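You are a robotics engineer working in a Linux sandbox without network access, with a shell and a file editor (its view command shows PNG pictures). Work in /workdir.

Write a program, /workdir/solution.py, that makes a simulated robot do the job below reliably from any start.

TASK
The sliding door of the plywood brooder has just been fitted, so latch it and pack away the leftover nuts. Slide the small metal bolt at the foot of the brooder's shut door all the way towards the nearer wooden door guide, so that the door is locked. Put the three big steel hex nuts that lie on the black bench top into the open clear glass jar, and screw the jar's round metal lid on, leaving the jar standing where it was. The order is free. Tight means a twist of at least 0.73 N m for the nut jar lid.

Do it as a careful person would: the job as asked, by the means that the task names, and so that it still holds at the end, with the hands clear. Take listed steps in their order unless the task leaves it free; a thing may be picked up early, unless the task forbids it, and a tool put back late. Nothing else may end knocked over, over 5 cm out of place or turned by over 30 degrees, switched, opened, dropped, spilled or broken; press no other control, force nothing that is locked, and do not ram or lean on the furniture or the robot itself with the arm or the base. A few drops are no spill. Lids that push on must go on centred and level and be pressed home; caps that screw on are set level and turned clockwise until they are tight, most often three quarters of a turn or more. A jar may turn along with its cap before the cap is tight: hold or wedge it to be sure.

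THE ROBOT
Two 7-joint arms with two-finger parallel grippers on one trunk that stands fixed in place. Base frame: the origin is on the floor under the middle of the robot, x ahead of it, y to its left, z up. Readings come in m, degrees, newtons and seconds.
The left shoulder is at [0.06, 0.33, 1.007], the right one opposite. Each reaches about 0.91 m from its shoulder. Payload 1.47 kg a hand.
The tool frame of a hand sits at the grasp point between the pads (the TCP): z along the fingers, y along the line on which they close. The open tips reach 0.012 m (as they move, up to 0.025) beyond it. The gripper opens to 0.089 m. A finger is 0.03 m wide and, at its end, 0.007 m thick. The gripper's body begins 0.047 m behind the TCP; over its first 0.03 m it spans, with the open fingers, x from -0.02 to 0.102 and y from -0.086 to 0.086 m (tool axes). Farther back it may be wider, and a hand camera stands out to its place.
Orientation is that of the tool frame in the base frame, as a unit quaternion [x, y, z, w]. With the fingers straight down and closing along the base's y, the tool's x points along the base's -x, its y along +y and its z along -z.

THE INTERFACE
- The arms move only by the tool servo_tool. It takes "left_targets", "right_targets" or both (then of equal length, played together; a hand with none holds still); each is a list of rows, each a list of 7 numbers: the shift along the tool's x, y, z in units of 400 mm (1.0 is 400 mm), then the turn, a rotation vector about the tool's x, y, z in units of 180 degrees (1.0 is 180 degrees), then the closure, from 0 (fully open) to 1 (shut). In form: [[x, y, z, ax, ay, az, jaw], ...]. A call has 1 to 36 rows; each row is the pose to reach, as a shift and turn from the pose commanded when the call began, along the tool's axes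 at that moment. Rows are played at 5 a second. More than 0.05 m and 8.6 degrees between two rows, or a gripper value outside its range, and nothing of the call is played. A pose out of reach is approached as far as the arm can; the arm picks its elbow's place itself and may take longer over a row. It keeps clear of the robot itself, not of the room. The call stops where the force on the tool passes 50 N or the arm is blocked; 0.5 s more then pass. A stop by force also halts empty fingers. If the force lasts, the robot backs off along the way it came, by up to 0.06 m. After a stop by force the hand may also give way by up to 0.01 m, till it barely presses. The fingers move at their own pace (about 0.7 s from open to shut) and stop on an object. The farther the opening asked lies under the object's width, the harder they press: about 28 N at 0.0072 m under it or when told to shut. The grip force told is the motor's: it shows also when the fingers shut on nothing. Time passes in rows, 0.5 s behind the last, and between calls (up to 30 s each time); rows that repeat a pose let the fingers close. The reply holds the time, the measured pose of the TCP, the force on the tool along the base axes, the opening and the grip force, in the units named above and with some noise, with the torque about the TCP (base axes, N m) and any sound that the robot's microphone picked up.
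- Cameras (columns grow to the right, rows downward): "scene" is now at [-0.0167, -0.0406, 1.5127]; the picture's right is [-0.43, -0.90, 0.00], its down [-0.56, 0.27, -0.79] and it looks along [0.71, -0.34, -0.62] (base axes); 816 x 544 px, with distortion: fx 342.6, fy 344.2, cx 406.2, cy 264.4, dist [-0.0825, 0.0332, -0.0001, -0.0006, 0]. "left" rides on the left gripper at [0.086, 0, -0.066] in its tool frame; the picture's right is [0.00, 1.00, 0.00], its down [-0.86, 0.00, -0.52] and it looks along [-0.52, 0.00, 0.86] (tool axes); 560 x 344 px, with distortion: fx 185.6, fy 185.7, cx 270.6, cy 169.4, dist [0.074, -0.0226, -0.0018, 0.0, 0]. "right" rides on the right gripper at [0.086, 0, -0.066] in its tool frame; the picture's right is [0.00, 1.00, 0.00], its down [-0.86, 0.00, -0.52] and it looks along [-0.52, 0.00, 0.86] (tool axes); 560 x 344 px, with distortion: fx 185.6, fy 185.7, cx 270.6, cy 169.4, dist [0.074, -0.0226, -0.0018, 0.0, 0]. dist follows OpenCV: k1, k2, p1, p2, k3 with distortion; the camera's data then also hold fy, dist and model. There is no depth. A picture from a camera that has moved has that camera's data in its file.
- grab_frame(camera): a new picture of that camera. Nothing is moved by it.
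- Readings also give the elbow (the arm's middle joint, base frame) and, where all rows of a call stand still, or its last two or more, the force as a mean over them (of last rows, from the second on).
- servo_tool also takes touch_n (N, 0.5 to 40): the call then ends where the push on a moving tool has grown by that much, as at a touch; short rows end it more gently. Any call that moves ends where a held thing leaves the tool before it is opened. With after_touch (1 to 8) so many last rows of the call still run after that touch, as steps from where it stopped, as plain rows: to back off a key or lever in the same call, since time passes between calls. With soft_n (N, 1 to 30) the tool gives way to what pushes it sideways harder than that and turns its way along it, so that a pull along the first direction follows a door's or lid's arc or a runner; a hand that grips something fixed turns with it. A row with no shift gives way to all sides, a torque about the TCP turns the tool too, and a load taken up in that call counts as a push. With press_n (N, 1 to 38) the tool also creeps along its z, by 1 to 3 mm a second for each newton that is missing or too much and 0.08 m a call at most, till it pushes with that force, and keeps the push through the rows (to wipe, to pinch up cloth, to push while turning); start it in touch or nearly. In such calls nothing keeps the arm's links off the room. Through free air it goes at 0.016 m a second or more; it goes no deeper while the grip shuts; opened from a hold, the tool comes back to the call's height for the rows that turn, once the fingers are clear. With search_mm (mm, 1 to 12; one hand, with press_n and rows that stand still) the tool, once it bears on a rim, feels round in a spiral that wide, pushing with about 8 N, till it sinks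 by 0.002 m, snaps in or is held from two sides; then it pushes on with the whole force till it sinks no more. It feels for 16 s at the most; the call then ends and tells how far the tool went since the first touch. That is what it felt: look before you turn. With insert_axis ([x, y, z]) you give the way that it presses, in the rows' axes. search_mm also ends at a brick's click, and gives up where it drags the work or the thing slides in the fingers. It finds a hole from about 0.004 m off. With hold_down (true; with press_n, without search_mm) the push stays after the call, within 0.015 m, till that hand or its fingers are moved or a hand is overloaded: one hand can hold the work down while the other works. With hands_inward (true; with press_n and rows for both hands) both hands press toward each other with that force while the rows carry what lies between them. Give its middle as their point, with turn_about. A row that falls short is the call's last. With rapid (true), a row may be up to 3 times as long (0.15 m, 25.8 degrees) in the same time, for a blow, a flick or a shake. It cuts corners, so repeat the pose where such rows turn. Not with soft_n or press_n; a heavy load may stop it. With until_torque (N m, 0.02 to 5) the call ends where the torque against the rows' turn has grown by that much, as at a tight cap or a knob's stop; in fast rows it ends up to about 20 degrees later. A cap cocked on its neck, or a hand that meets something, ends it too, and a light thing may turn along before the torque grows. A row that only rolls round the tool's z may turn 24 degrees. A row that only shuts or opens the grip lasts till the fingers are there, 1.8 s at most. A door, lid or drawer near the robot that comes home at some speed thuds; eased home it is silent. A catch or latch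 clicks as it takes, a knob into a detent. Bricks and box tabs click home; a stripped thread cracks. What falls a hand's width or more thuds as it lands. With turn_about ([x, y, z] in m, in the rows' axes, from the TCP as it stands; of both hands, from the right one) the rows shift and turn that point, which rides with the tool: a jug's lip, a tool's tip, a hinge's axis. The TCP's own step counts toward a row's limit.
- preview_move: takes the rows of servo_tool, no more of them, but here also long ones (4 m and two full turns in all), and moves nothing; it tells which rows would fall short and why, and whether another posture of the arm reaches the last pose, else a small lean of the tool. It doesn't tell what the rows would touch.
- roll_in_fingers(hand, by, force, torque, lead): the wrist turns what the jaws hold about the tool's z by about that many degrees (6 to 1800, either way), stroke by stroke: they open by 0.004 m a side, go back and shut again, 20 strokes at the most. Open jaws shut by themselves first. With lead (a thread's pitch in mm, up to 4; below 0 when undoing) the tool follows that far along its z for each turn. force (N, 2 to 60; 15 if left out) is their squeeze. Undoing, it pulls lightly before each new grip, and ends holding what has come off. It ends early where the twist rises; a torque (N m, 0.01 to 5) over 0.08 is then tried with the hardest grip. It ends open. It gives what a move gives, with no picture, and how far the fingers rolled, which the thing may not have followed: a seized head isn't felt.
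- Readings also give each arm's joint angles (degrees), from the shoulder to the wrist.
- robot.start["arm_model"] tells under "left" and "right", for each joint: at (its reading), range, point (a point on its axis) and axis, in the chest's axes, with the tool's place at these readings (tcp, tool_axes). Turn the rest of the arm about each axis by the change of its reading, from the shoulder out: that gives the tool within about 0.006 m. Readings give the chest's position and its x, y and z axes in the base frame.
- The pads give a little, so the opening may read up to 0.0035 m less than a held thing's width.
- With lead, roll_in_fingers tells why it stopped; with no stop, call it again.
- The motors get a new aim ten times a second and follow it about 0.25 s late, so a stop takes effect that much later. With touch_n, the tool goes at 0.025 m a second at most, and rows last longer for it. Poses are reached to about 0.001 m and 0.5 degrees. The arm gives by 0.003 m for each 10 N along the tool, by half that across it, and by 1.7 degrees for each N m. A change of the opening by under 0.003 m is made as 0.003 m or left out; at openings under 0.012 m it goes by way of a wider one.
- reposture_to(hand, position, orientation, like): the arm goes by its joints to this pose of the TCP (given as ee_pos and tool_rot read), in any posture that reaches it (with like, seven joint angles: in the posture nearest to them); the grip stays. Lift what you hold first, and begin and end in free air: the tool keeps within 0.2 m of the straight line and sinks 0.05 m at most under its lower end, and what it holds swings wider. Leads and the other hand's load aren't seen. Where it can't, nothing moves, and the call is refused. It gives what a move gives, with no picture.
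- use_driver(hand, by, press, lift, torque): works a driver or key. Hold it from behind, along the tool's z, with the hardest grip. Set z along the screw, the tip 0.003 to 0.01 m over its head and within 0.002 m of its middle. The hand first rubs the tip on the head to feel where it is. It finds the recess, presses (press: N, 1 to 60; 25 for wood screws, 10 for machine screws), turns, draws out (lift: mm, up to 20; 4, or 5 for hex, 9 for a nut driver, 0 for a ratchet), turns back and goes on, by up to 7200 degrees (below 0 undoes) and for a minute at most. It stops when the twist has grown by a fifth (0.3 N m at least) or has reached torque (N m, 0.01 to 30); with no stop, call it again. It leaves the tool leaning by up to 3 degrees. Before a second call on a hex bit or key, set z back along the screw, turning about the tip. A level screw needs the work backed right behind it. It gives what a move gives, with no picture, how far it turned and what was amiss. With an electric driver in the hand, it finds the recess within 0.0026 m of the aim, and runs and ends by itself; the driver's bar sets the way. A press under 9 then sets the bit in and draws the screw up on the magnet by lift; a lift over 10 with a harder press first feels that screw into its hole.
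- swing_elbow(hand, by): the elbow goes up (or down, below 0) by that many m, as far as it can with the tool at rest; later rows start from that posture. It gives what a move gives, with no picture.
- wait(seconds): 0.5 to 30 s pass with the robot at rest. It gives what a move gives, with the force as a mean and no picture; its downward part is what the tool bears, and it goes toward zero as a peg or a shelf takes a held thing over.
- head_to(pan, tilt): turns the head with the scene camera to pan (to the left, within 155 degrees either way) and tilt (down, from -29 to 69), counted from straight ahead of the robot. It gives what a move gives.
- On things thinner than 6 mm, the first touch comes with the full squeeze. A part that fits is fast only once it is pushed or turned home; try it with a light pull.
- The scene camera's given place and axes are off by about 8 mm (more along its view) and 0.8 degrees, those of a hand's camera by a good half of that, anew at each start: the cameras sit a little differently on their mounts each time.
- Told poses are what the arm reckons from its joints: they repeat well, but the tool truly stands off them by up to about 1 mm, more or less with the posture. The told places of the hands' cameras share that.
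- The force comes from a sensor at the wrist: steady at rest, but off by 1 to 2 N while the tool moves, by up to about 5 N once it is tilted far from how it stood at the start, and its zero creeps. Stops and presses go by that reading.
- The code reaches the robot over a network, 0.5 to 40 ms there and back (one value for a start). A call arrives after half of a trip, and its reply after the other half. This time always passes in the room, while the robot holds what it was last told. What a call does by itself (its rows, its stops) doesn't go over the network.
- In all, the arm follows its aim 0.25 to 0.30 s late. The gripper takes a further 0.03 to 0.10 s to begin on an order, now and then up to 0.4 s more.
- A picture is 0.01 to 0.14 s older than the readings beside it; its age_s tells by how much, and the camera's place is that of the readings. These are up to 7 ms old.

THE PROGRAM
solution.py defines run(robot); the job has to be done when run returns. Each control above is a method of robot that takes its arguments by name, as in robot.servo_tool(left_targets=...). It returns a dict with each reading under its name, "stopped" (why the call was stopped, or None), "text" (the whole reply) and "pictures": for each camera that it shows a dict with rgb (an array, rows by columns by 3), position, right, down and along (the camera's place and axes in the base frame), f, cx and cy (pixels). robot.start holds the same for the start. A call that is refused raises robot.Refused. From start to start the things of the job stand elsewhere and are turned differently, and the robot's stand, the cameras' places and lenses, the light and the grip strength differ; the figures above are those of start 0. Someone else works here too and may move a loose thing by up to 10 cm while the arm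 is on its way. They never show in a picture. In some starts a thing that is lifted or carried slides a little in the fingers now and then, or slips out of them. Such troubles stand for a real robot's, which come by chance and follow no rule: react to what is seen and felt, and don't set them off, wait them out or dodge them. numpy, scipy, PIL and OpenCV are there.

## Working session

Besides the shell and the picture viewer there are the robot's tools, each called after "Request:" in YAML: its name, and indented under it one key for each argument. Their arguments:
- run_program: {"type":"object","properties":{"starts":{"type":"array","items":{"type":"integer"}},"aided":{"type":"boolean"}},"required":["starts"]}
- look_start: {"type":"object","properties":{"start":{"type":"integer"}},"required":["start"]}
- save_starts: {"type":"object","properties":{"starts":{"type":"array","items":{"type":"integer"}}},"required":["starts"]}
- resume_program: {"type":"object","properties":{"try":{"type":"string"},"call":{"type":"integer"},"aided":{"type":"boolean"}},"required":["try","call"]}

Start 0 reads:
clock: 0.0
left_ee_pos: [0.3194, 0.0304, 1.1742]
left_tool_rot: [-0.001, 1.0, 0.0, 0.0]
left_force: [0.0, 0.0, 0.0]
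left_torque: [0.0, 0.0, 0.0]
left_opening: 0.0887
left_gripper_force: 0.1
left_joint angles: [40.1, -12.4, 7.5, 95.7, 1.6, 96.6, -132.3]
left_elbow: [0.046, 0.3329, 1.3039]
right_ee_pos: [0.3203, -0.2237, 1.2412]
right_tool_rot: [-0.001, 1.0, 0.0, -0.001]
right_force: [0.0, 0.0, 0.0]
right_torque: [0.0, 0.0, 0.0]
right_opening: 0.0887
right_gripper_force: 0.0
right_joint angles: [72.5, -33.2, -26.7, 94.9, -15.5, 114.6, -136.9]
right_elbow: [0.0461, -0.4522, 1.278]
chest position: [-0.0001, 0.0, 1.0069]
chest axes: [[1.0, 0.0002, 0.0], [-0.0002, 1.0, 0.0], [0.0, 0.0, 1.0]]
head pan, tilt: [-25.5, 38.1]
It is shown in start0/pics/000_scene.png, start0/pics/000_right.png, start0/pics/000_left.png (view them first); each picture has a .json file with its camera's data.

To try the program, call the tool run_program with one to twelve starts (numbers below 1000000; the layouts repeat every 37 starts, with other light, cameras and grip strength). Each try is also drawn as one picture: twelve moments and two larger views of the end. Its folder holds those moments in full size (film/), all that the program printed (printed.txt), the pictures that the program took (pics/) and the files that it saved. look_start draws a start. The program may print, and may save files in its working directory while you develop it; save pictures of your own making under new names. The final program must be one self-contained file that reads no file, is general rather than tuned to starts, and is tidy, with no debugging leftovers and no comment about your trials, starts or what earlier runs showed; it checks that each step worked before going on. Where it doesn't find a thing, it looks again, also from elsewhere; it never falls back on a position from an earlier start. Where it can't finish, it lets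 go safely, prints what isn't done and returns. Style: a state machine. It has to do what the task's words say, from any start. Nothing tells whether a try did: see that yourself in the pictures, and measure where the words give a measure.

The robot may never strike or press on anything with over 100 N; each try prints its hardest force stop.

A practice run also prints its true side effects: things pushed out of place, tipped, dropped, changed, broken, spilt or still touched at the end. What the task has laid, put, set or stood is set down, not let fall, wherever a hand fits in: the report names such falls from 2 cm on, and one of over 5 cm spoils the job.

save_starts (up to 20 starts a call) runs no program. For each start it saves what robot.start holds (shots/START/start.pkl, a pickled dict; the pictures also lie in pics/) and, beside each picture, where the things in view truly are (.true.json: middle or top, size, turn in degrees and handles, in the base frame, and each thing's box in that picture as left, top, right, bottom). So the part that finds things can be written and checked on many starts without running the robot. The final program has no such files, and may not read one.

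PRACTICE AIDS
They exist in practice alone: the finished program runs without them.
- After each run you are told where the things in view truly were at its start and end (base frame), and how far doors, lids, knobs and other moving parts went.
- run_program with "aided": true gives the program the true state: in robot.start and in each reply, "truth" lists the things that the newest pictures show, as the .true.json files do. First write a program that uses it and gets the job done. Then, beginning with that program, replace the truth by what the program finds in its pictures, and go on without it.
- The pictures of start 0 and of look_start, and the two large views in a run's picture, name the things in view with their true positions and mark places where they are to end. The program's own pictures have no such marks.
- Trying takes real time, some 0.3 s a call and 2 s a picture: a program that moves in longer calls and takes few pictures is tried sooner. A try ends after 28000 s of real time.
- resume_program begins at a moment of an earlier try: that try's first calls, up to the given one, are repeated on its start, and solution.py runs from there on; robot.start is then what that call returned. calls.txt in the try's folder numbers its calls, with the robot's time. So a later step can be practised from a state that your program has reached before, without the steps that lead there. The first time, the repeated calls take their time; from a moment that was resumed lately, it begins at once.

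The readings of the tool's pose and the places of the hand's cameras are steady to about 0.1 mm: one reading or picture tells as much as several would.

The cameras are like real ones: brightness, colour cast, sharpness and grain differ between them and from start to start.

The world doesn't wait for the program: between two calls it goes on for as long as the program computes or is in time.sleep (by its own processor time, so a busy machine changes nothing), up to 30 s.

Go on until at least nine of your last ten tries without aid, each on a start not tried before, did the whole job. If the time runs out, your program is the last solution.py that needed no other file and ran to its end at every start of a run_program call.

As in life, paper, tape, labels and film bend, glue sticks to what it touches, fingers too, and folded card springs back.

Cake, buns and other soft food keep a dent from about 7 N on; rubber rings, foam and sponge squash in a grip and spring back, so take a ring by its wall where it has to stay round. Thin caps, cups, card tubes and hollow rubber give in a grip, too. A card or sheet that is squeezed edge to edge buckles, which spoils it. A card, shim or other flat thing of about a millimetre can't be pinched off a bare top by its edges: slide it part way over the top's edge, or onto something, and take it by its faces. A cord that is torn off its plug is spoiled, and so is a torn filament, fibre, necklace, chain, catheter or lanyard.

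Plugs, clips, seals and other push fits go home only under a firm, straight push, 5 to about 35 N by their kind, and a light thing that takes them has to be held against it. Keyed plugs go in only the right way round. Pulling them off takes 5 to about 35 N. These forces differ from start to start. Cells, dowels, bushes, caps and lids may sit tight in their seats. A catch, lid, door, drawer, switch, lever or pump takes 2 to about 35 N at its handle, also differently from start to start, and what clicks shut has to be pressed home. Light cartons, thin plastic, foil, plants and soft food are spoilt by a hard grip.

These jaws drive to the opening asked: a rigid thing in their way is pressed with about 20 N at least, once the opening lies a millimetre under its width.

```bash
cd /workdir; ls -laR . | head -50; cat start0/pics/*.json; nproc; free -g; python3 -c "import cv2, numpy, scipy; print(cv2.__version__, numpy.__version__, scipy.__version__)"
```

```text
.:
total 16
drwxr-xr-x  4 agent agent 4096 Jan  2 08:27 .
drwxr-xr-x 22 root  root  4096 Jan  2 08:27 ..
drwxr-xr-x  2 agent agent 4096 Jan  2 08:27 pics
drwxr-xr-x  3 agent agent 4096 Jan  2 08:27 start0

./pics:
total 8
drwxr-xr-x 2 agent agent 4096 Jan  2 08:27 .
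drwxr-xr-x 4 agent agent 4096 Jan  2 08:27 ..

./start0:
total 12
drwxr-xr-x 3 agent agent 4096 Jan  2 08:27 .
drwxr-xr-x 4 agent agent 4096 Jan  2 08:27 ..
drwxr-xr-x 2 agent agent 4096 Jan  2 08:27 pics

./start0/pics:
total 1184
drwxr-xr-x 2 agent agent   4096 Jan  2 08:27 .
drwxr-xr-x 3 agent agent   4096 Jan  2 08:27 ..
-rw-r--r-- 1 agent agent    269 Jan  1  1970 000_left.json
-rw-r--r-- 1 agent agent 306191 Jan  1  1970 000_left.png
-rw-r--r-- 1 agent agent    271 Jan  1  1970 000_right.json
-rw-r--r-- 1 agent agent 294112 Jan  1  1970 000_right.png
-rw-r--r-- 1 agent agent    280 Jan  1  1970 000_scene.json
-rw-r--r-- 1 agent agent 587056 Jan  1  1970 000_scene.png
{"position": [0.233, 0.0305, 1.2416], "right": [-0.0017, 1.0, 0.0015], "down": [0.8547, 0.0006, 0.5191], "along": [0.5191, 0.0022, -0.8547], "f": 185.6, "cx": 270.6, "cy": 169.4, "fy": 185.7, "dist": [0.074, -0.0226, -0.0018, 0.0, 0], "model": "radial", "age_s": 0.094}{"position": [0.2344, -0.2248, 1.3084], "right": [-0.0019, 1.0, 0.0025], "down": [0.8563, 0.0003, 0.5166], "along": [0.5166, 0.0032, -0.8563], "f": 185.6, "cx": 270.6, "cy": 169.4, "fy": 185.7, "dist": [0.074, -0.0226, -0.0018, 0.0, 0], "model": "radial", "age_s": 0.094}{"position": [-0.0167, -0.0406, 1.5127], "right": [-0.4297, -0.903, 0.0], "down": [-0.5572, 0.2652, -0.7869], "along": [0.7105, -0.3381, -0.6171], "f": 342.6, "cx": 406.2, "cy": 264.4, "fy": 344.2, "dist": [-0.0825, 0.0332, -0.0001, -0.0006, 0], "model": "radial", "age_s": 0.089}2
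               total        used        free      shared  buff/cache   available
Mem:               3           0           3           0           0           3
Swap:              0           0           0
4.12.0 2.3.5 1.16.1
```

View /workdir/start0/pics/000_scene.png

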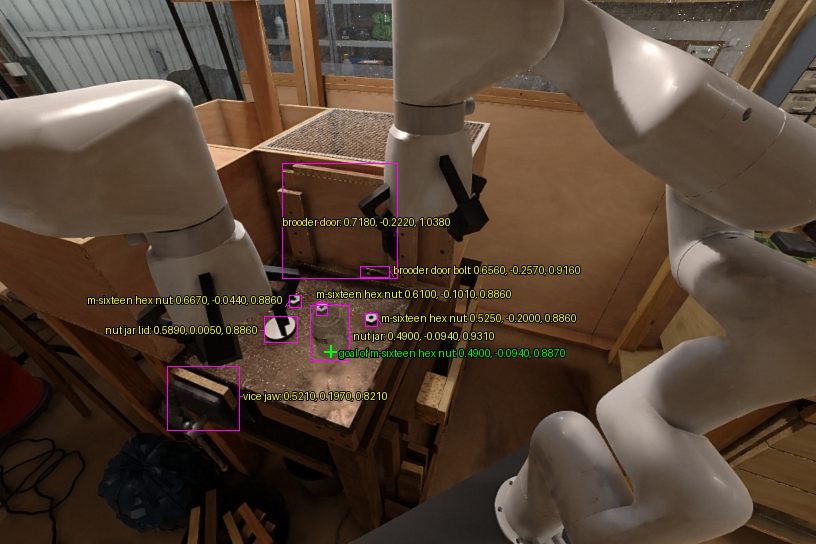

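View /workdir/start0/pics/000_right.png

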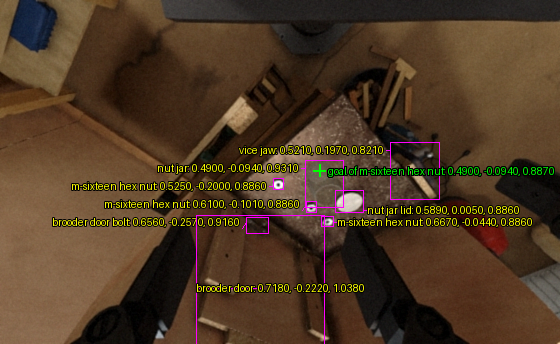

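View /workdir/start0/pics/000_left.png

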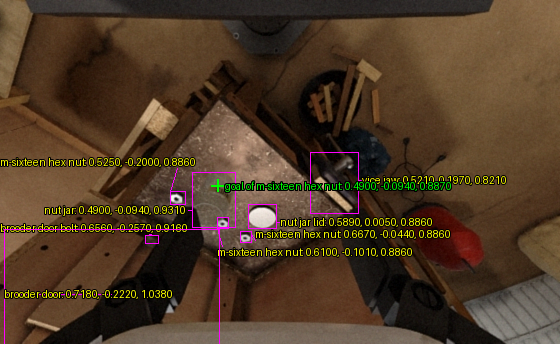

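Request:
save_starts:
  starts: [0,1,2,3,4,5,6,7,8,9,10,11,12,13,14,15,16,17,18,19]

```text
shots/0: start.pkl, pics/000_scene.true.json, pics/000_right.true.json, pics/000_left.true.json
shots/1: start.pkl, pics/000_scene.true.json, pics/000_right.true.json, pics/000_left.true.json
shots/2: start.pkl, pics/000_scene.true.json, pics/000_right.true.json, pics/000_left.true.json
shots/3: start.pkl, pics/000_scene.true.json, pics/000_right.true.json, pics/000_left.true.json
shots/4: start.pkl, pics/000_scene.true.json, pics/000_right.true.json, pics/000_left.true.json
shots/5: start.pkl, pics/000_scene.true.json, pics/000_right.true.json, pics/000_left.true.json
shots/6: start.pkl, pics/000_scene.true.json, pics/000_right.true.json, pics/000_left.true.json
shots/7: start.pkl, pics/000_scene.true.json, pics/000_right.true.json, pics/000_left.true.json
shots/8: start.pkl, pics/000_scene.true.json, pics/000_right.true.json, pics/000_left.true.json
shots/9: start.pkl, pics/000_scene.true.json, pics/000_right.true.json, pics/000_left.true.json
shots/10: start.pkl, pics/000_scene.true.json, pics/000_right.true.json, pics/000_left.true.json
shots/11: start.pkl, pics/000_scene.true.json, pics/000_right.true.json, pics/000_left.true.json
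shots/12: start.pkl, pics/000_scene.true.json, pics/000_right.true.json, pics/000_left.true.json
shots/13: start.pkl, pics/000_scene.true.json, pics/000_right.true.json, pics/000_left.true.json
shots/14: start.pkl, pics/000_scene.true.json, pics/000_right.true.json, pics/000_left.true.json
shots/15: start.pkl, pics/000_scene.true.json, pics/000_right.true.json, pics/000_left.true.json
shots/16: start.pkl, pics/000_scene.true.json, pics/000_right.true.json, pics/000_left.true.json
shots/17: start.pkl, pics/000_scene.true.json, pics/000_right.true.json, pics/000_left.true.json
shots/18: start.pkl, pics/000_scene.true.json, pics/000_right.true.json, pics/000_left.true.json
shots/19: start.pkl, pics/000_scene.true.json, pics/000_right.true.json, pics/000_left.true.json
```

```bash
cd /workdir; ls shots/0 shots/0/pics; cat shots/0/pics/000_scene.true.json; echo; python3 -c "
import pickle,pprint
d=pickle.load(open('shots/0/start.pkl','rb'))
for k,v in d.items():
    if k=='pictures':
        for c,p in v.items(): print(c,{a:(b if a!='rgb' else b.shape) for a,b in p.items()})
    else: print(k); pprint.pprint(v,width=200)
"
```

```text
shots/0:
pics
start.pkl

shots/0/pics:
000_left.json
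000_left.png
000_left.true.json
000_right.json
000_right.png
000_right.true.json
000_scene.json
000_scene.png
000_scene.true.json
{"time_s": 0.0, "things": [{"name": "brooder door bolt", "centre": [0.656, -0.257, 0.916], "handles": [[0.65, -0.241, 0.916]], "moves": "slides", "axis": [0.71, 0.71, 0.0], "now": 0.022, "shut_open": [0.0, 0.022], "box": [360, 266, 389, 277]}, {"name": "m-sixteen hex nut", "centre": [0.61, -0.101, 0.886], "size": [0.03, 0.03, 0.013], "yaw": -135.0, "tilt": 0, "foot_top_z": [0.88, 0.893], "box": [316, 303, 327, 315]}, {"name": "nut jar", "centre": [0.49, -0.094, 0.931], "size": [0.072, 0.072, 0.103], "yaw": -135.0, "tilt": 0, "foot_top_z": [0.88, 0.983], "box": [310, 305, 349, 360]}, {"name": "m-sixteen hex nut", "centre": [0.667, -0.044, 0.886], "size": [0.03, 0.03, 0.013], "yaw": -135.0, "tilt": 0, "foot_top_z": [0.88, 0.893], "box": [289, 295, 301, 307]}, {"name": "m-sixteen hex nut", "centre": [0.525, -0.2, 0.886], "size": [0.03, 0.03, 0.013], "yaw": -135.0, "tilt": 0, "foot_top_z": [0.88, 0.893], "box": [365, 313, 377, 326]}, {"name": "nut jar lid", "centre": [0.589, 0.005, 0.886], "size": [0.073, 0.073, 0.013], "yaw": -135.0, "tilt": 0, "foot_top_z": [0.88, 0.893], "box": [264, 316, 297, 342]}, {"name": "vice jaw", "centre": [0.521, 0.197, 0.821], "moves": "slides", "axis": [0.71, -0.71, 0.0], "now": 0.096, "shut_open": [0.0, 0.1], "box": [167, 366, 239, 430]}, {"name": "brooder door", "centre": [0.718, -0.222, 1.038], "handles": [[0.721, -0.225, 1.168]], "moves": "slides", "axis": [0.0, 0.0, 1.0], "now": -0.0, "shut_open": [0.0, 0.25], "box": [282, 163, 397, 278]}]}
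stopped
None
text
('clock: 0.0\n'
 'left_ee_pos: [0.3194, 0.0304, 1.1742]\n'
 'left_tool_rot: [-0.001, 1.0, 0.0, 0.0]\n'
 'left_force: [0.0, 0.0, 0.0]\n'
 'left_torque: [0.0, 0.0, 0.0]\n'
 'left_opening: 0.0887\n'
 'left_gripper_force: 0.1\n'
 'left_joint angles: [40.1, -12.4, 7.5, 95.7, 1.6, 96.6, -132.3]\n'
 'left_elbow: [0.046, 0.3329, 1.3039]\n'
 'right_ee_pos: [0.3203, -0.2237, 1.2412]\n'
 'right_tool_rot: [-0.001, 1.0, 0.0, -0.001]\n'
 'right_force: [0.0, 0.0, 0.0]\n'
 'right_torque: [0.0, 0.0, 0.0]\n'
 'right_opening: 0.0887\n'
 'right_gripper_force: 0.0\n'
 'right_joint angles: [72.5, -33.2, -26.7, 94.9, -15.5, 114.6, -136.9]\n'
 'right_elbow: [0.0461, -0.4522, 1.278]\n'
 'chest position: [-0.0001, 0.0, 1.0069]\n'
 'chest axes: [[1.0, 0.0002, 0.0], [-0.0002, 1.0, 0.0], [0.0, 0.0, 1.0]]\n'
 'head pan, tilt: [-25.5, 38.1]')
clock
0.0
left_ee_pos
[0.3194, 0.0304, 1.1742]
left_tool_rot
[-0.001, 1.0, 0.0, 0.0]
left_force
[0.0, 0.0, 0.0]
left_torque
[0.0, 0.0, 0.0]
left_opening
0.0887
left_gripper_force
0.1
left_joint angles
[40.1, -12.4, 7.5, 95.7, 1.6, 96.6, -132.3]
left_elbow
[0.046, 0.3329, 1.3039]
right_ee_pos
[0.3203, -0.2237, 1.2412]
right_tool_rot
[-0.001, 1.0, 0.0, -0.001]
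right_force
[0.0, 0.0, 0.0]
right_torque
[0.0, 0.0, 0.0]
right_opening
0.0887
right_gripper_force
0.0
right_joint angles
[72.5, -33.2, -26.7, 94.9, -15.5, 114.6, -136.9]
right_elbow
[0.0461, -0.4522, 1.278]
chest position
[-0.0001, 0.0, 1.0069]
chest axes
[[1.0, 0.0002, 0.0], [-0.0002, 1.0, 0.0], [0.0, 0.0, 1.0]]
head pan, tilt
[-25.5, 38.1]
scene {'position': array([-0.0167, -0.0406,  1.5127]), 'right': array([-0.4297, -0.903 ,  0.    ]), 'down': array([-0.5572,  0.2652, -0.7869]), 'along': array([ 0.7105, -0.3381, -0.6171]), 'f': 342.6, 'cx': 406.2, 'cy': 264.4, 'fy': 344.2, 'dist': array([-0.0825,  0.0332, -0.0001, -0.0006,  0.    ]), 'model': 'radial', 'age_s': 0.089, 'rgb': (544, 816, 3)}
right {'position': array([ 0.2344, -0.2248,  1.3084]), 'right': array([-0.0019,  1.    ,  0.0025]), 'down': array([8.563e-01, 3.000e-04, 5.166e-01]), 'along': array([ 0.5166,  0.0032, -0.8563]), 'f': 185.6, 'cx': 270.6, 'cy': 169.4, 'fy': 185.7, 'dist': array([ 0.074 , -0.0226, -0.0018,  0.    ,  0.    ]), 'model': 'radial', 'age_s': 0.094, 'rgb': (344, 560, 3)}
left {'position': array([0.233 , 0.0305, 1.2416]), 'right': array([-0.0017,  1.    ,  0.0015]), 'down': array([8.547e-01, 6.000e-04, 5.191e-01]), 'along': array([ 0.5191,  0.0022, -0.8547]), 'f': 185.6, 'cx': 270.6, 'cy': 169.4, 'fy': 185.7, 'dist': array([ 0.074 , -0.0226, -0.0018,  0.    ,  0.    ]), 'model': 'radial', 'age_s': 0.094, 'rgb': (344, 560, 3)}
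arm_model
{'left': {'at': [40.12, -12.43, 7.49, 95.69, 1.6, 96.62, -132.3],
          'axis': [[0.0, 0.0, -1.0], [0.6443, 0.7647, 0.0], [0.1646, -0.1387, -0.9766], [0.7362, 0.6762, 0.0281], [-0.6695, 0.7337, -0.1156], [0.7387, 0.6741, 0.0003], [-0.0004, 0.0, 1.0]],
          'point': [[0.06, 0.33, 0.0], [0.06, 0.33, 0.0], [0.0118, 0.3706, 0.2861], [0.0462, 0.3326, 0.2973], [0.2679, 0.0865, 0.4139], [0.2679, 0.0865, 0.4139], [0.3192, 0.0303, 0.3169]],
          'range': [[-175.0, 175.0], [-116.0, 118.0], [-175.0, 175.0], [-3.0, 181.0], [-175.0, 175.0], [-95.0, 178.0], [-175.0, 175.0]],
          'slides': [False, False, False, False, False, False, False],
          'tcp': [0.3192, 0.0303, 0.1671],
          'tool_axes': [[-1.0, -0.0015, -0.0004], [-0.0015, 1.0, 0.0], [0.0004, 0.0, -1.0]]},
 'right': {'at': [72.54, -33.16, -26.67, 94.92, -15.52, 114.59, -136.95],
           'axis': [[0.0, 0.0, 1.0], [-0.9539, 0.3, 0.0], [-0.1641, -0.5218, 0.8372], [-0.7397, 0.6266, 0.2455], [0.6643, 0.6215, 0.4152], [-0.6839, 0.7296, 0.0021], [-0.0022, 0.0008, -1.0]],
           'point': [[0.06, -0.33, 0.0], [0.06, -0.33, 0.0], [0.0119, -0.4829, 0.2453], [0.0462, -0.4525, 0.2709], [0.2654, -0.2761, 0.481], [0.2654, -0.2761, 0.481], [0.3206, -0.224, 0.384]],
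           'range': [[-175.0, 175.0], [-116.0, 118.0], [-175.0, 175.0], [-3.0, 181.0], [-175.0, 175.0], [-95.0, 178.0], [-175.0, 175.0]],
           'slides': [False, False, False, False, False, False, False],
           'tcp': [0.3203, -0.2239, 0.2342],
           'tool_axes': [[-1.0, -0.0017, 0.0022], [-0.0017, 1.0, 0.0008], [-0.0022, 0.0008, -1.0]]}}
```

Request:
save_starts:
  starts: [20,21,22,23,24,25,26,27,28,29,30,31,32,33,34,35,36]

```text
shots/20: start.pkl, pics/000_scene.true.json, pics/000_right.true.json, pics/000_left.true.json
shots/21: start.pkl, pics/000_scene.true.json, pics/000_right.true.json, pics/000_left.true.json
shots/22: start.pkl, pics/000_scene.true.json, pics/000_right.true.json, pics/000_left.true.json
shots/23: start.pkl, pics/000_scene.true.json, pics/000_right.true.json, pics/000_left.true.json
shots/24: start.pkl, pics/000_scene.true.json, pics/000_right.true.json, pics/000_left.true.json
shots/25: start.pkl, pics/000_scene.true.json, pics/000_right.true.json, pics/000_left.true.json
shots/26: start.pkl, pics/000_scene.true.json, pics/000_right.true.json, pics/000_left.true.json
shots/27: start.pkl, pics/000_scene.true.json, pics/000_right.true.json, pics/000_left.true.json
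shots/28: start.pkl, pics/000_scene.true.json, pics/000_right.true.json, pics/000_left.true.json
shots/29: start.pkl, pics/000_scene.true.json, pics/000_right.true.json, pics/000_left.true.json
shots/30: start.pkl, pics/000_scene.true.json, pics/000_right.true.json, pics/000_left.true.json
shots/31: start.pkl, pics/000_scene.true.json, pics/000_right.true.json, pics/000_left.true.json
shots/32: start.pkl, pics/000_scene.true.json, pics/000_right.true.json, pics/000_left.true.json
shots/33: start.pkl, pics/000_scene.true.json, pics/000_right.true.json, pics/000_left.true.json
shots/34: start.pkl, pics/000_scene.true.json, pics/000_right.true.json, pics/000_left.true.json
shots/35: start.pkl, pics/000_scene.true.json, pics/000_right.true.json, pics/000_left.true.json
shots/36: start.pkl, pics/000_scene.true.json, pics/000_right.true.json, pics/000_left.true.json
```

```bash
cd /workdir; cat > tab.py <<'E'
import json,pickle,sys,numpy as np,os
for s in sorted(int(x) for x in os.listdir('shots')):
    d=pickle.load(open(f'shots/{s}/start.pkl','rb'))
    th={}
    nuts=set()
    for c in ['scene','left','right']:
        for t in json.load(open(f'shots/{s}/pics/000_{c}.true.json'))['things']:
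            if 'hex nut' in t['name']: nuts.add((tuple(t['centre']),t['yaw']))
            else: th[t['name']]=t
    b=th.get('brooder door bolt',{})
    print(s,'L',d['left_ee_pos'],'R',d['right_ee_pos'],'head',d['head pan, tilt'], 'chest',d['chest position'])
    print('   bolt',b.get('centre'),b.get('handles'),b.get('axis'),b.get('now'),b.get('shut_open'),'door',th.get('brooder door',{}).get('centre'),th.get('brooder door',{}).get('now'))
    print('   jar',th.get('nut jar',{}).get('centre'),th.get('nut jar',{}).get('size'),th.get('nut jar',{}).get('yaw'),'lid',th.get('nut jar lid',{}).get('centre'),th.get('nut jar lid',{}).get('size'),th.get('nut jar lid',{}).get('tilt'),'nuts',sorted(nuts), [k for k in th if k not in('brooder door bolt','brooder door','nut jar','nut jar lid','vice jaw')])
E
python3 tab.py
```

```text
0 L [0.3194, 0.0304, 1.1742] R [0.3203, -0.2237, 1.2412] head [-25.5, 38.1] chest [-0.0001, 0.0, 1.0069]
   bolt [0.656, -0.257, 0.916] [[0.65, -0.241, 0.916]] [0.71, 0.71, 0.0] 0.022 [0.0, 0.022] door [0.718, -0.222, 1.038] -0.0
   jar [0.49, -0.094, 0.931] [0.072, 0.072, 0.103] -135.0 lid [0.589, 0.005, 0.886] [0.073, 0.073, 0.013] 0 nuts [((0.525, -0.2, 0.886), -135.0), ((0.61, -0.101, 0.886), -135.0), ((0.667, -0.044, 0.886), -135.0)] []
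1 L [0.302, 0.1057, 1.2599] R [0.3466, -0.183, 1.2372] head [-1.9, 47.6] chest [-0.0, -0.0003, 1.0069]
   bolt [0.666, -0.143, 0.916] [[0.661, -0.127, 0.916]] [0.71, 0.71, 0.0] 0.022 [0.0, 0.022] door [0.729, -0.108, 1.038] -0.0
   jar [0.501, 0.02, 0.931] [0.072, 0.072, 0.103] -135.0 lid None None None nuts [((0.536, -0.086, 0.886), -135.0), ((0.621, 0.013, 0.886), -135.0), ((0.677, 0.069, 0.886), -135.0)] []
2 L [0.2993, 0.1137, 1.2878] R [0.2911, -0.1342, 1.3029] head [12.8, 39.5] chest [-0.0001, -0.0001, 1.0071]
   bolt [0.689, -0.12, 0.916] [[0.683, -0.104, 0.916]] [0.71, 0.71, 0.0] 0.022 [0.0, 0.022] door None None
   jar [0.523, 0.043, 0.931] [0.072, 0.072, 0.103] -135.0 lid None None None nuts [((0.559, -0.064, 0.886), -135.0), ((0.643, 0.035, 0.886), -135.0), ((0.7, 0.092, 0.886), -135.0)] []
3 L [0.3846, 0.0754, 1.1954] R [0.303, -0.2476, 1.254] head [-11.6, 38.5] chest [0.0001, -0.0, 1.0068]
   bolt [0.632, -0.247, 0.916] [[0.627, -0.232, 0.916]] [0.71, 0.71, 0.0] 0.022 [0.0, 0.022] door [0.695, -0.213, 1.038] -0.0
   jar [0.467, -0.085, 0.931] [0.072, 0.072, 0.103] -135.0 lid [0.566, 0.014, 0.886] [0.073, 0.073, 0.013] 0 nuts [((0.502, -0.191, 0.886), -135.0), ((0.587, -0.092, 0.886), -135.0), ((0.643, -0.035, 0.886), -135.0)] []
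4 L [0.3165, -0.0462, 1.1742] R [0.3423, -0.3717, 1.2096] head [-35.7, 54.8] chest [0.0, 0.0, 1.0069]
   bolt [0.345, -0.622, 0.916] [[0.352, -0.607, 0.916]] [1.0, 0.0, 0.0] 0.022 [0.0, 0.022] door [0.414, -0.642, 1.038] -0.0
   jar [0.343, -0.39, 0.931] [0.072, 0.072, 0.103] 180.0 lid [0.483, -0.39, 0.886] [0.073, 0.073, 0.013] 0 nuts [((0.293, -0.49, 0.886), 180.0), ((0.423, -0.48, 0.886), 180.0), ((0.503, -0.48, 0.886), 180.0)] []
5 L [0.3163, -0.0527, 1.1742] R [0.2985, -0.39, 1.2036] head [-22.4, 57.5] chest [0.0001, 0.0, 1.0069]
   bolt [0.392, -0.572, 0.916] [[0.399, -0.557, 0.916]] [1.0, 0.0, 0.0] 0.022 [0.0, 0.022] door [0.461, -0.592, 1.038] -0.0
   jar [0.39, -0.34, 0.931] [0.072, 0.072, 0.103] 180.0 lid [0.53, -0.34, 0.886] [0.073, 0.073, 0.013] 0 nuts [((0.34, -0.44, 0.886), -180.0), ((0.47, -0.43, 0.886), -180.0), ((0.55, -0.43, 0.886), -180.0)] ['wire mesh cover']
6 L [0.3486, 0.1792, 1.1981] R [0.3519, -0.1714, 1.2228] head [-13.1, 50.9] chest [-0.0001, 0.0001, 1.0072]
   bolt [0.739, -0.141, 0.916] [[0.733, -0.126, 0.916]] [0.71, 0.71, 0.0] 0.022 [0.0, 0.022] door None None
   jar [0.573, 0.021, 0.931] [0.072, 0.072, 0.103] -135.0 lid None None None nuts [((0.608, -0.085, 0.886), -135.0), ((0.693, 0.014, 0.886), -135.0), ((0.75, 0.071, 0.886), -135.0)] []
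7 L [0.3192, 0.0263, 1.1738] R [0.3165, -0.2306, 1.2628] head [-17.4, 35.3] chest [0.0001, -0.0001, 1.007]
   bolt [0.722, -0.323, 0.916] [[0.717, -0.307, 0.916]] [0.71, 0.71, 0.0] 0.022 [0.0, 0.022] door None None
   jar [0.557, -0.16, 0.931] [0.072, 0.072, 0.103] -135.0 lid [0.655, -0.061, 0.886] [0.073, 0.073, 0.013] 0 nuts [((0.592, -0.266, 0.886), -135.0), ((0.677, -0.167, 0.886), -135.0), ((0.733, -0.111, 0.886), -135.0)] []
8 L [0.3155, -0.0555, 1.1741] R [0.3347, -0.466, 1.199] head [-56.7, 40.9] chest [-0.0001, 0.0001, 1.0071]
   bolt [0.468, -0.622, 0.916] [[0.475, -0.607, 0.916]] [1.0, 0.0, 0.0] 0.022 [0.0, 0.022] door [0.537, -0.642, 1.038] -0.0
   jar [0.466, -0.39, 0.931] [0.072, 0.072, 0.103] 180.0 lid [0.606, -0.39, 0.886] [0.073, 0.073, 0.013] 0 nuts [((0.416, -0.49, 0.886), -180.0), ((0.546, -0.48, 0.886), -180.0), ((0.626, -0.48, 0.886), -180.0)] ['wire mesh cover']
9 L [0.301, 0.11, 1.2959] R [0.3304, -0.2107, 1.286] head [-5.9, 39.3] chest [0.0001, -0.0001, 1.0072]
   bolt [0.766, -0.225, 0.916] [[0.76, -0.21, 0.916]] [0.71, 0.71, 0.0] 0.022 [0.0, 0.022] door None None
   jar [0.6, -0.063, 0.931] [0.072, 0.072, 0.103] -135.0 lid None None None nuts [((0.636, -0.169, 0.886), -135.0), ((0.721, -0.07, 0.886), -135.0), ((0.777, -0.013, 0.886), -135.0)] []
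10 L [0.2961, 0.1223, 1.2716] R [0.2933, -0.1288, 1.3003] head [9.6, 37.7] chest [-0.0, -0.0, 1.0072]
   bolt [0.644, -0.174, 0.916] [[0.638, -0.158, 0.916]] [0.71, 0.71, 0.0] 0.022 [0.0, 0.022] door None None
   jar [0.478, -0.011, 0.931] [0.072, 0.072, 0.103] -135.0 lid None None None nuts [((0.513, -0.117, 0.886), -135.0), ((0.598, -0.018, 0.886), -135.0), ((0.655, 0.038, 0.886), -135.0)] []
11 L [0.3796, 0.0984, 1.1967] R [0.33, -0.2103, 1.266] head [-26.2, 46.3] chest [0.0001, 0.0, 1.007]
   bolt [0.681, -0.199, 0.916] [[0.675, -0.183, 0.916]] [0.71, 0.71, 0.0] 0.022 [0.0, 0.022] door None None
   jar [0.515, -0.036, 0.931] [0.072, 0.072, 0.103] -135.0 lid [0.614, 0.063, 0.886] [0.073, 0.073, 0.013] 0 nuts [((0.551, -0.142, 0.886), -135.0), ((0.636, -0.043, 0.886), -135.0), ((0.692, 0.014, 0.886), -135.0)] []
12 L [0.313, 0.0691, 1.285] R [0.2813, -0.6639, 1.2052] head [4.1, 43.8] chest [-0.0002, 0.0001, 1.007]
   bolt [0.766, -0.296, 0.916] [[0.76, -0.28, 0.916]] [0.71, 0.71, 0.0] 0.022 [0.0, 0.022] door None None
   jar [0.6, -0.134, 0.931] [0.072, 0.072, 0.103] -135.0 lid None None None nuts [((0.636, -0.24, 0.886), -135.0), ((0.721, -0.141, 0.886), -135.0), ((0.777, -0.084, 0.886), -135.0)] []
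13 L [0.3201, 0.0281, 1.1737] R [0.3316, -0.2079, 1.2584] head [-15.6, 41.5] chest [0.0001, -0.0002, 1.0071]
   bolt [0.562, -0.247, 0.916] [[0.557, -0.231, 0.916]] [0.71, 0.71, 0.0] 0.022 [0.0, 0.022] door [0.625, -0.212, 1.038] -0.0
   jar [0.397, -0.084, 0.931] [0.072, 0.072, 0.103] -135.0 lid [0.496, 0.015, 0.886] [0.073, 0.073, 0.013] 0 nuts [((0.432, -0.19, 0.886), -135.0), ((0.517, -0.091, 0.886), -135.0), ((0.573, -0.035, 0.886), -135.0)] []
14 L [0.2625, 0.3814, 1.216] R [0.3191, 0.0253, 1.1746] head [30.0, 39.2] chest [0.0001, -0.0001, 1.007]
   bolt [0.622, 0.34, 0.916] [[0.607, 0.347, 0.916]] [0.0, 1.0, 0.0] 0.022 [0.0, 0.022] door [0.642, 0.409, 1.038] -0.0
   jar [0.39, 0.338, 0.931] [0.072, 0.072, 0.103] -90.0 lid [0.39, 0.478, 0.886] [0.073, 0.073, 0.013] 0 nuts [((0.48, 0.418, 0.886), -90.0), ((0.48, 0.498, 0.886), -90.0), ((0.49, 0.288, 0.886), -90.0)] []
15 L [0.3541, 0.1682, 1.208] R [0.3631, -0.1464, 1.2273] head [-2.5, 38.7] chest [0.0001, 0.0, 1.007]
   bolt [0.697, -0.112, 0.916] [[0.692, -0.096, 0.916]] [0.71, 0.71, 0.0] 0.022 [0.0, 0.022] door [0.76, -0.077, 1.038] -0.0
   jar [0.532, 0.051, 0.931] [0.072, 0.072, 0.103] -135.0 lid [0.631, 0.15, 0.886] [0.073, 0.073, 0.013] 0 nuts [((0.567, -0.055, 0.886), -135.0), ((0.652, 0.044, 0.886), -135.0), ((0.709, 0.101, 0.886), -135.0)] []
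16 L [0.2971, 0.1193, 1.2746] R [0.2894, -0.1366, 1.299] head [7.8, 46.3] chest [-0.0, 0.0001, 1.0068]
   bolt [0.671, -0.201, 0.916] [[0.665, -0.185, 0.916]] [0.71, 0.71, 0.0] 0.022 [0.0, 0.022] door None None
   jar [0.505, -0.038, 0.931] [0.072, 0.072, 0.103] -135.0 lid None None None nuts [((0.54, -0.144, 0.886), -135.0), ((0.625, -0.045, 0.886), -135.0), ((0.682, 0.011, 0.886), -135.0)] []
17 L [0.3876, 0.0554, 1.249] R [0.3401, -0.1935, 1.227] head [-7.2, 44.9] chest [0.0001, 0.0, 1.0069]
   bolt [0.741, -0.271, 0.916] [[0.735, -0.255, 0.916]] [0.71, 0.71, 0.0] 0.022 [0.0, 0.022] door None None
   jar [0.575, -0.108, 0.931] [0.072, 0.072, 0.103] -135.0 lid None None None nuts [((0.61, -0.214, 0.886), -135.0), ((0.695, -0.115, 0.886), -135.0), ((0.752, -0.059, 0.886), -135.0)] []
18 L [0.3566, 0.162, 1.2228] R [0.3322, -0.2069, 1.2681] head [-19.2, 37.6] chest [0.0001, 0.0001, 1.007]
   bolt [0.702, -0.177, 0.916] [[0.697, -0.162, 0.916]] [0.71, 0.71, 0.0] 0.022 [0.0, 0.022] door None None
   jar [0.537, -0.015, 0.931] [0.072, 0.072, 0.103] -135.0 lid [0.636, 0.084, 0.886] [0.073, 0.073, 0.013] 0 nuts [((0.572, -0.121, 0.886), -135.0), ((0.657, -0.022, 0.886), -135.0), ((0.713, 0.035, 0.886), -135.0)] []
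19 L [0.4624, 0.0219, 1.2381] R [0.2723, -0.6696, 1.2155] head [-9.2, 44.2] chest [0.0001, 0.0001, 1.007]
   bolt [0.794, -0.324, 0.916] [[0.789, -0.309, 0.916]] [0.71, 0.71, 0.0] 0.022 [0.0, 0.022] door None None
   jar [0.629, -0.162, 0.931] [0.072, 0.072, 0.103] -135.0 lid [0.728, -0.063, 0.886] [0.073, 0.073, 0.013] 0 nuts [((0.65, -0.254, 0.886), -135.0), ((0.749, -0.169, 0.886), -135.0), ((0.805, -0.112, 0.886), -135.0)] []
20 L [0.3051, 0.0994, 1.2818] R [0.3375, -0.1985, 1.2432] head [13.2, 36.7] chest [-0.0001, 0.0001, 1.0071]
   bolt [0.67, -0.2, 0.916] [[0.664, -0.184, 0.916]] [0.71, 0.71, 0.0] 0.022 [0.0, 0.022] door [0.733, -0.165, 1.038] -0.0
   jar [0.504, -0.037, 0.931] [0.072, 0.072, 0.103] -135.0 lid None None None nuts [((0.54, -0.143, 0.886), -135.0), ((0.624, -0.044, 0.886), -135.0), ((0.681, 0.012, 0.886), -135.0)] []
21 L [0.3546, 0.1663, 1.2525] R [0.2874, -0.1416, 1.2772] head [11.8, 50.4] chest [0.0001, -0.0001, 1.007]
   bolt [0.583, -0.113, 0.916] [[0.577, -0.097, 0.916]] [0.71, 0.71, 0.0] 0.022 [0.0, 0.022] door [0.646, -0.078, 1.038] -0.0
   jar [0.417, 0.05, 0.931] [0.072, 0.072, 0.103] -135.0 lid [0.516, 0.149, 0.886] [0.073, 0.073, 0.013] 0 nuts [((0.453, -0.056, 0.886), -135.0), ((0.537, 0.043, 0.886), -135.0), ((0.594, 0.099, 0.886), -135.0)] []
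22 L [0.302, 0.1083, 1.2961] R [0.3597, -0.5959, 1.2063] head [-17.3, 36.3] chest [-0.0001, 0.0, 1.007]
   bolt [0.729, -0.117, 0.916] [[0.723, -0.102, 0.916]] [0.71, 0.71, 0.0] 0.022 [0.0, 0.022] door None None
   jar [0.563, 0.045, 0.931] [0.072, 0.072, 0.103] -135.0 lid None None None nuts [((0.598, -0.061, 0.886), -135.0), ((0.683, 0.038, 0.886), -135.0), ((0.74, 0.095, 0.886), -135.0)] []
23 L [0.3453, 0.1846, 1.2291] R [0.3694, -0.1283, 1.2238] head [-4.0, 50.3] chest [-0.0, -0.0, 1.007]
   bolt [0.736, -0.124, 0.916] [[0.73, -0.109, 0.916]] [0.71, 0.71, 0.0] 0.022 [0.0, 0.022] door None None
   jar [0.57, 0.038, 0.931] [0.072, 0.072, 0.103] -135.0 lid None None None nuts [((0.605, -0.068, 0.886), -135.0), ((0.69, 0.031, 0.886), -135.0), ((0.747, 0.088, 0.886), -135.0)] []
24 L [0.3189, 0.0263, 1.1748] R [0.3244, -0.2187, 1.252] head [1.2, 54.6] chest [-0.0, -0.0001, 1.007]
   bolt [0.68, -0.281, 0.916] [[0.674, -0.265, 0.916]] [0.71, 0.71, 0.0] 0.022 [0.0, 0.022] door None None
   jar [0.514, -0.118, 0.931] [0.072, 0.072, 0.103] -135.0 lid [0.613, -0.019, 0.886] [0.073, 0.073, 0.013] 0 nuts [((0.549, -0.224, 0.886), -135.0), ((0.634, -0.125, 0.886), -135.0), ((0.691, -0.068, 0.886), -135.0)] []
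25 L [0.3691, 0.1317, 1.2215] R [0.3254, -0.2174, 1.2202] head [-16.1, 40.7] chest [-0.0001, -0.0, 1.0069]
   bolt [0.661, -0.219, 0.916] [[0.655, -0.203, 0.916]] [0.71, 0.71, 0.0] 0.022 [0.0, 0.022] door [0.723, -0.184, 1.038] -0.0
   jar [0.495, -0.056, 0.931] [0.072, 0.072, 0.103] -135.0 lid [0.594, 0.043, 0.886] [0.073, 0.073, 0.013] 0 nuts [((0.53, -0.163, 0.886), -135.0), ((0.615, -0.064, 0.886), -135.0), ((0.672, -0.007, 0.886), -135.0)] []
26 L [0.3115, 0.0748, 1.2348] R [0.2637, -0.1814, 1.3034] head [2.8, 38.0] chest [0.0, -0.0002, 1.0069]
   bolt [0.771, -0.23, 0.916] [[0.765, -0.215, 0.916]] [0.71, 0.71, 0.0] 0.022 [0.0, 0.022] door None None
   jar [0.605, -0.068, 0.931] [0.072, 0.072, 0.103] -135.0 lid None None None nuts [((0.641, -0.174, 0.886), -135.0), ((0.726, -0.075, 0.886), -135.0), ((0.782, -0.018, 0.886), -135.0)] []
27 L [0.3156, 0.0577, 1.2252] R [0.3206, -0.2252, 1.197] head [-18.6, 55.3] chest [-0.0, 0.0001, 1.0068]
   bolt [0.634, -0.246, 0.916] [[0.628, -0.23, 0.916]] [0.71, 0.71, 0.0] 0.022 [0.0, 0.022] door [0.697, -0.211, 1.038] -0.0
   jar [0.468, -0.083, 0.931] [0.072, 0.072, 0.103] -135.0 lid [0.567, 0.016, 0.886] [0.073, 0.073, 0.013] 0 nuts [((0.503, -0.189, 0.886), -135.0), ((0.588, -0.09, 0.886), -135.0), ((0.645, -0.034, 0.886), -135.0)] []
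28 L [0.372, 0.1214, 1.2114] R [0.3377, -0.1978, 1.1984] head [-15.2, 34.2] chest [-0.0, 0.0001, 1.0069]
   bolt [0.673, -0.203, 0.916] [[0.667, -0.187, 0.916]] [0.71, 0.71, 0.0] 0.022 [0.0, 0.022] door [0.735, -0.168, 1.038] -0.0
   jar [0.507, -0.04, 0.931] [0.072, 0.072, 0.103] -135.0 lid [0.606, 0.059, 0.886] [0.073, 0.073, 0.013] 0 nuts [((0.542, -0.146, 0.886), -135.0), ((0.627, -0.047, 0.886), -135.0), ((0.684, 0.009, 0.886), -135.0)] []
29 L [0.381, 0.0911, 1.2117] R [0.2847, -0.1472, 1.3019] head [-15.9, 40.3] chest [-0.0, -0.0002, 1.0069]
   bolt [0.707, -0.173, 0.916] [[0.701, -0.158, 0.916]] [0.71, 0.71, 0.0] 0.022 [0.0, 0.022] door None None
   jar [0.541, -0.011, 0.931] [0.072, 0.072, 0.103] -135.0 lid [0.64, 0.088, 0.886] [0.073, 0.073, 0.013] 0 nuts [((0.576, -0.117, 0.886), -135.0), ((0.661, -0.018, 0.886), -135.0), ((0.718, 0.039, 0.886), -135.0)] []
30 L [0.3183, 0.0393, 1.1743] R [0.2895, -0.2642, 1.216] head [-31.5, 45.0] chest [-0.0, -0.0, 1.0071]
   bolt [0.725, -0.326, 0.916] [[0.719, -0.31, 0.916]] [0.71, 0.71, 0.0] 0.022 [0.0, 0.022] door None None
   jar [0.559, -0.163, 0.931] [0.072, 0.072, 0.103] -135.0 lid None None None nuts [((0.595, -0.269, 0.886), -135.0), ((0.68, -0.17, 0.886), -135.0), ((0.736, -0.114, 0.886), -135.0)] []
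31 L [0.3034, 0.1052, 1.3003] R [0.2994, -0.1127, 1.2938] head [-14.8, 34.7] chest [0.0, 0.0001, 1.007]
   bolt [0.752, -0.128, 0.916] [[0.746, -0.112, 0.916]] [0.71, 0.71, 0.0] 0.022 [0.0, 0.022] door None None
   jar [0.586, 0.035, 0.931] [0.072, 0.072, 0.103] -135.0 lid None None None nuts [((0.622, -0.071, 0.886), -135.0), ((0.706, 0.028, 0.886), -135.0), ((0.763, 0.084, 0.886), -135.0)] []
32 L [0.312, 0.0721, 1.2749] R [0.3582, -0.157, 1.217] head [-10.9, 40.3] chest [-0.0001, 0.0001, 1.007]
   bolt [0.681, -0.199, 0.916] [[0.675, -0.184, 0.916]] [0.71, 0.71, 0.0] 0.022 [0.0, 0.022] door [0.743, -0.164, 1.038] -0.0
   jar [0.515, -0.037, 0.931] [0.072, 0.072, 0.103] -135.0 lid None None None nuts [((0.55, -0.143, 0.886), -135.0), ((0.635, -0.044, 0.886), -135.0), ((0.692, 0.013, 0.886), -135.0)] []
33 L [0.3679, 0.1322, 1.2482] R [0.338, -0.1986, 1.2778] head [-24.6, 49.5] chest [0.0001, -0.0, 1.0069]
   bolt [0.685, -0.215, 0.916] [[0.679, -0.199, 0.916]] [0.71, 0.71, 0.0] 0.022 [0.0, 0.022] door None None
   jar [0.519, -0.052, 0.931] [0.072, 0.072, 0.103] -135.0 lid [0.618, 0.047, 0.886] [0.073, 0.073, 0.013] 0 nuts [((0.554, -0.158, 0.886), -135.0), ((0.639, -0.059, 0.886), -135.0), ((0.696, -0.003, 0.886), -135.0)] []
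34 L [0.3916, -0.0043, 1.1741] R [0.2689, -0.2854, 1.2145] head [-64.4, 50.2] chest [-0.0001, 0.0001, 1.0069]
   bolt [0.332, -0.74, 0.916] [[0.339, -0.725, 0.916]] [1.0, 0.0, 0.0] 0.022 [0.0, 0.022] door None None
   jar [0.33, -0.508, 0.931] [0.072, 0.072, 0.103] 180.0 lid [0.47, -0.508, 0.886] [0.073, 0.073, 0.013] 0 nuts [((0.28, -0.608, 0.886), 180.0), ((0.41, -0.598, 0.886), 180.0), ((0.49, -0.598, 0.886), 180.0)] []
35 L [0.3105, 0.0782, 1.2438] R [0.3531, -0.1688, 1.223] head [1.3, 37.4] chest [-0.0001, -0.0001, 1.0071]
   bolt [0.67, -0.21, 0.916] [[0.664, -0.194, 0.916]] [0.71, 0.71, 0.0] 0.022 [0.0, 0.022] door [0.733, -0.175, 1.038] -0.0
   jar [0.504, -0.047, 0.931] [0.072, 0.072, 0.103] -135.0 lid None None None nuts [((0.54, -0.153, 0.886), -135.0), ((0.624, -0.054, 0.886), -135.0), ((0.681, 0.002, 0.886), -135.0)] []
36 L [0.3127, 0.07, 1.2584] R [0.3452, -0.1844, 1.2609] head [10.1, 38.1] chest [0.0001, 0.0001, 1.007]
   bolt [0.67, -0.21, 0.916] [[0.664, -0.194, 0.916]] [0.71, 0.71, 0.0] 0.022 [0.0, 0.022] door [0.733, -0.175, 1.038] -0.0
   jar [0.504, -0.047, 0.931] [0.072, 0.072, 0.103] -135.0 lid None None None nuts [((0.54, -0.153, 0.886), -135.0), ((0.624, -0.054, 0.886), -135.0), ((0.681, 0.002, 0.886), -135.0)] []
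```

```bash
cd /workdir; mkdir -p v; cat > mont.py <<'E'
import sys,cv2,numpy as np
def montage(ims,cols,scale=1.0):
    h=max(i.shape[0] for i in ims); w=max(i.shape[1] for i in ims)
    rows=(len(ims)+cols-1)//cols
    M=np.zeros((rows*h,cols*w,3),np.uint8)
    for k,i in enumerate(ims):
        if i.ndim==2: i=cv2.cvtColor(i,cv2.COLOR_GRAY2BGR)
        M[k//cols*h:k//cols*h+i.shape[0],k%cols*w:k%cols*w+i.shape[1]]=i
    if scale!=1: M=cv2.resize(M,None,fx=scale,fy=scale,interpolation=cv2.INTER_AREA if scale<1 else cv2.INTER_CUBIC)
    return M
if __name__=='__main__':
    out,cols,scale=sys.argv[1],int(sys.argv[2]),float(sys.argv[3])
    cv2.imwrite(out,montage([cv2.imread(f) for f in sys.argv[4:]],cols,scale))
E
python3 mont.py v/a.png 2 1 shots/{4,14,19,34}/pics/000_scene.png
```

```text
(no output)
```

View /workdir/v/a.png

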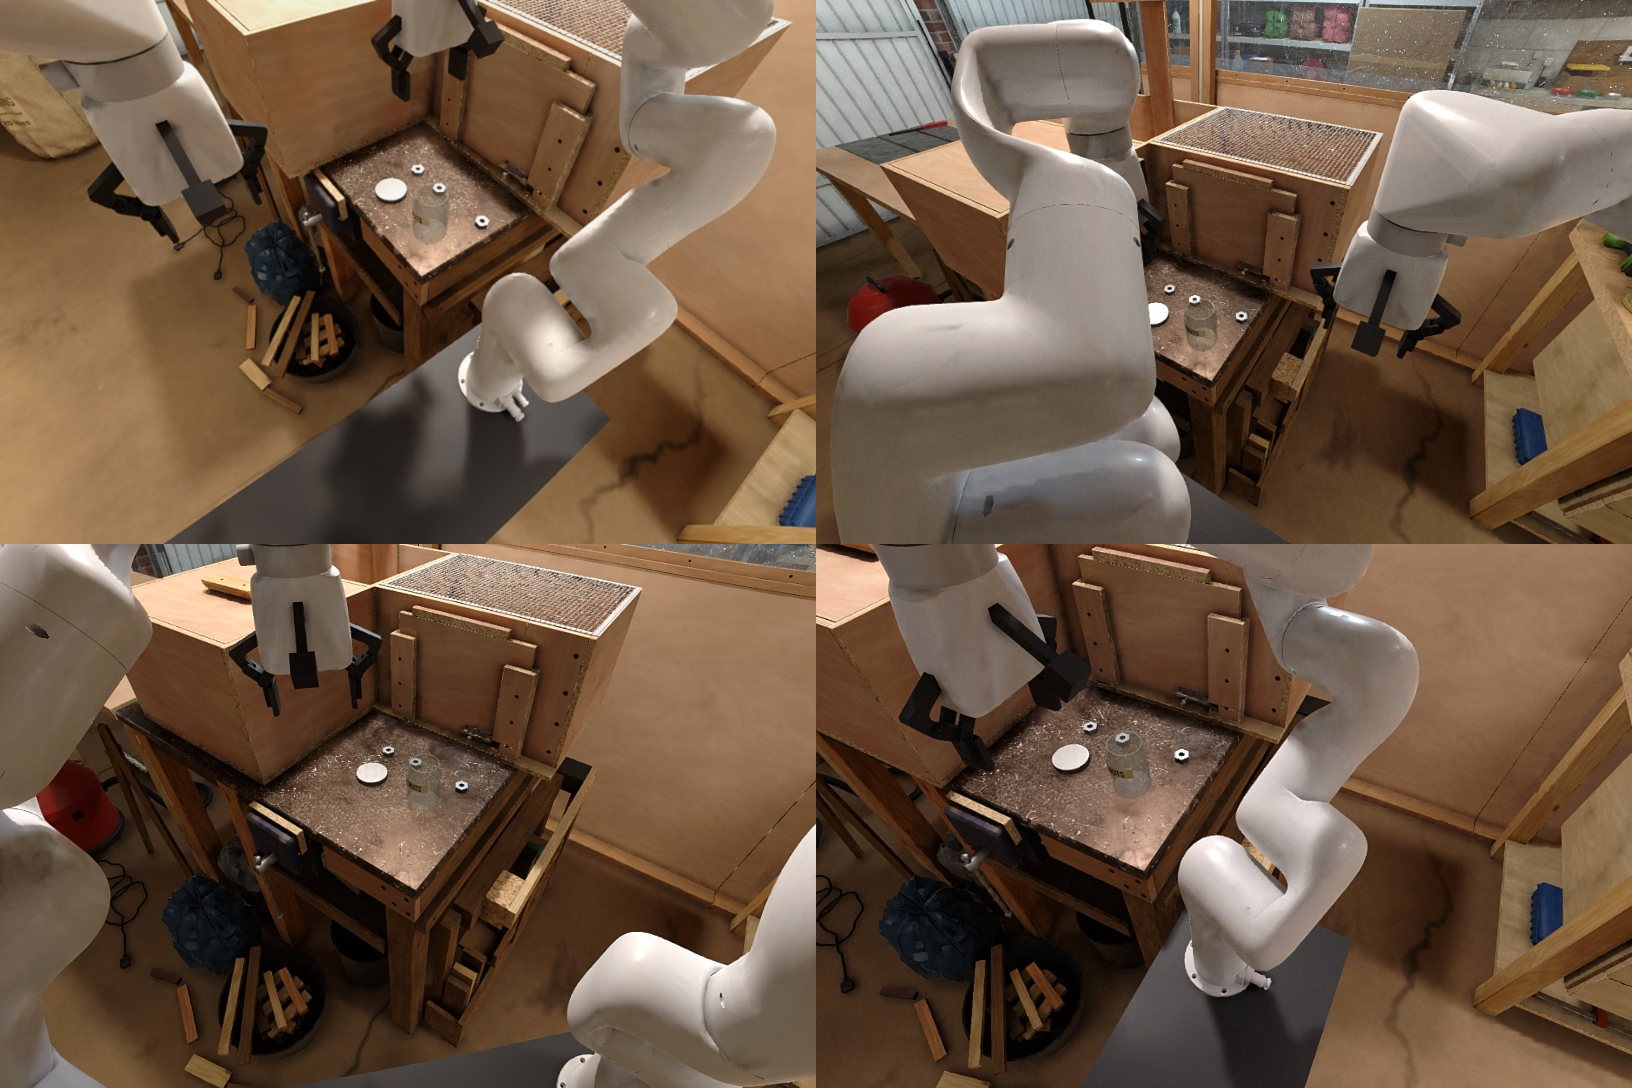

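```bash
cd /workdir; python3 -c "
import cv2
from mont import montage
a=cv2.imread('shots/19/pics/000_scene.png')[30:370,230:650]
b=cv2.imread('shots/4/pics/000_scene.png')[0:340,260:680]
cv2.imwrite('v/a.png',montage([a,b],2,2.2))
"; python3 mont.py v/b.png 3 1 shots/{4,14,19,34,9,21}/pics/000_{left,right}.png
```

```text
(no output)
```

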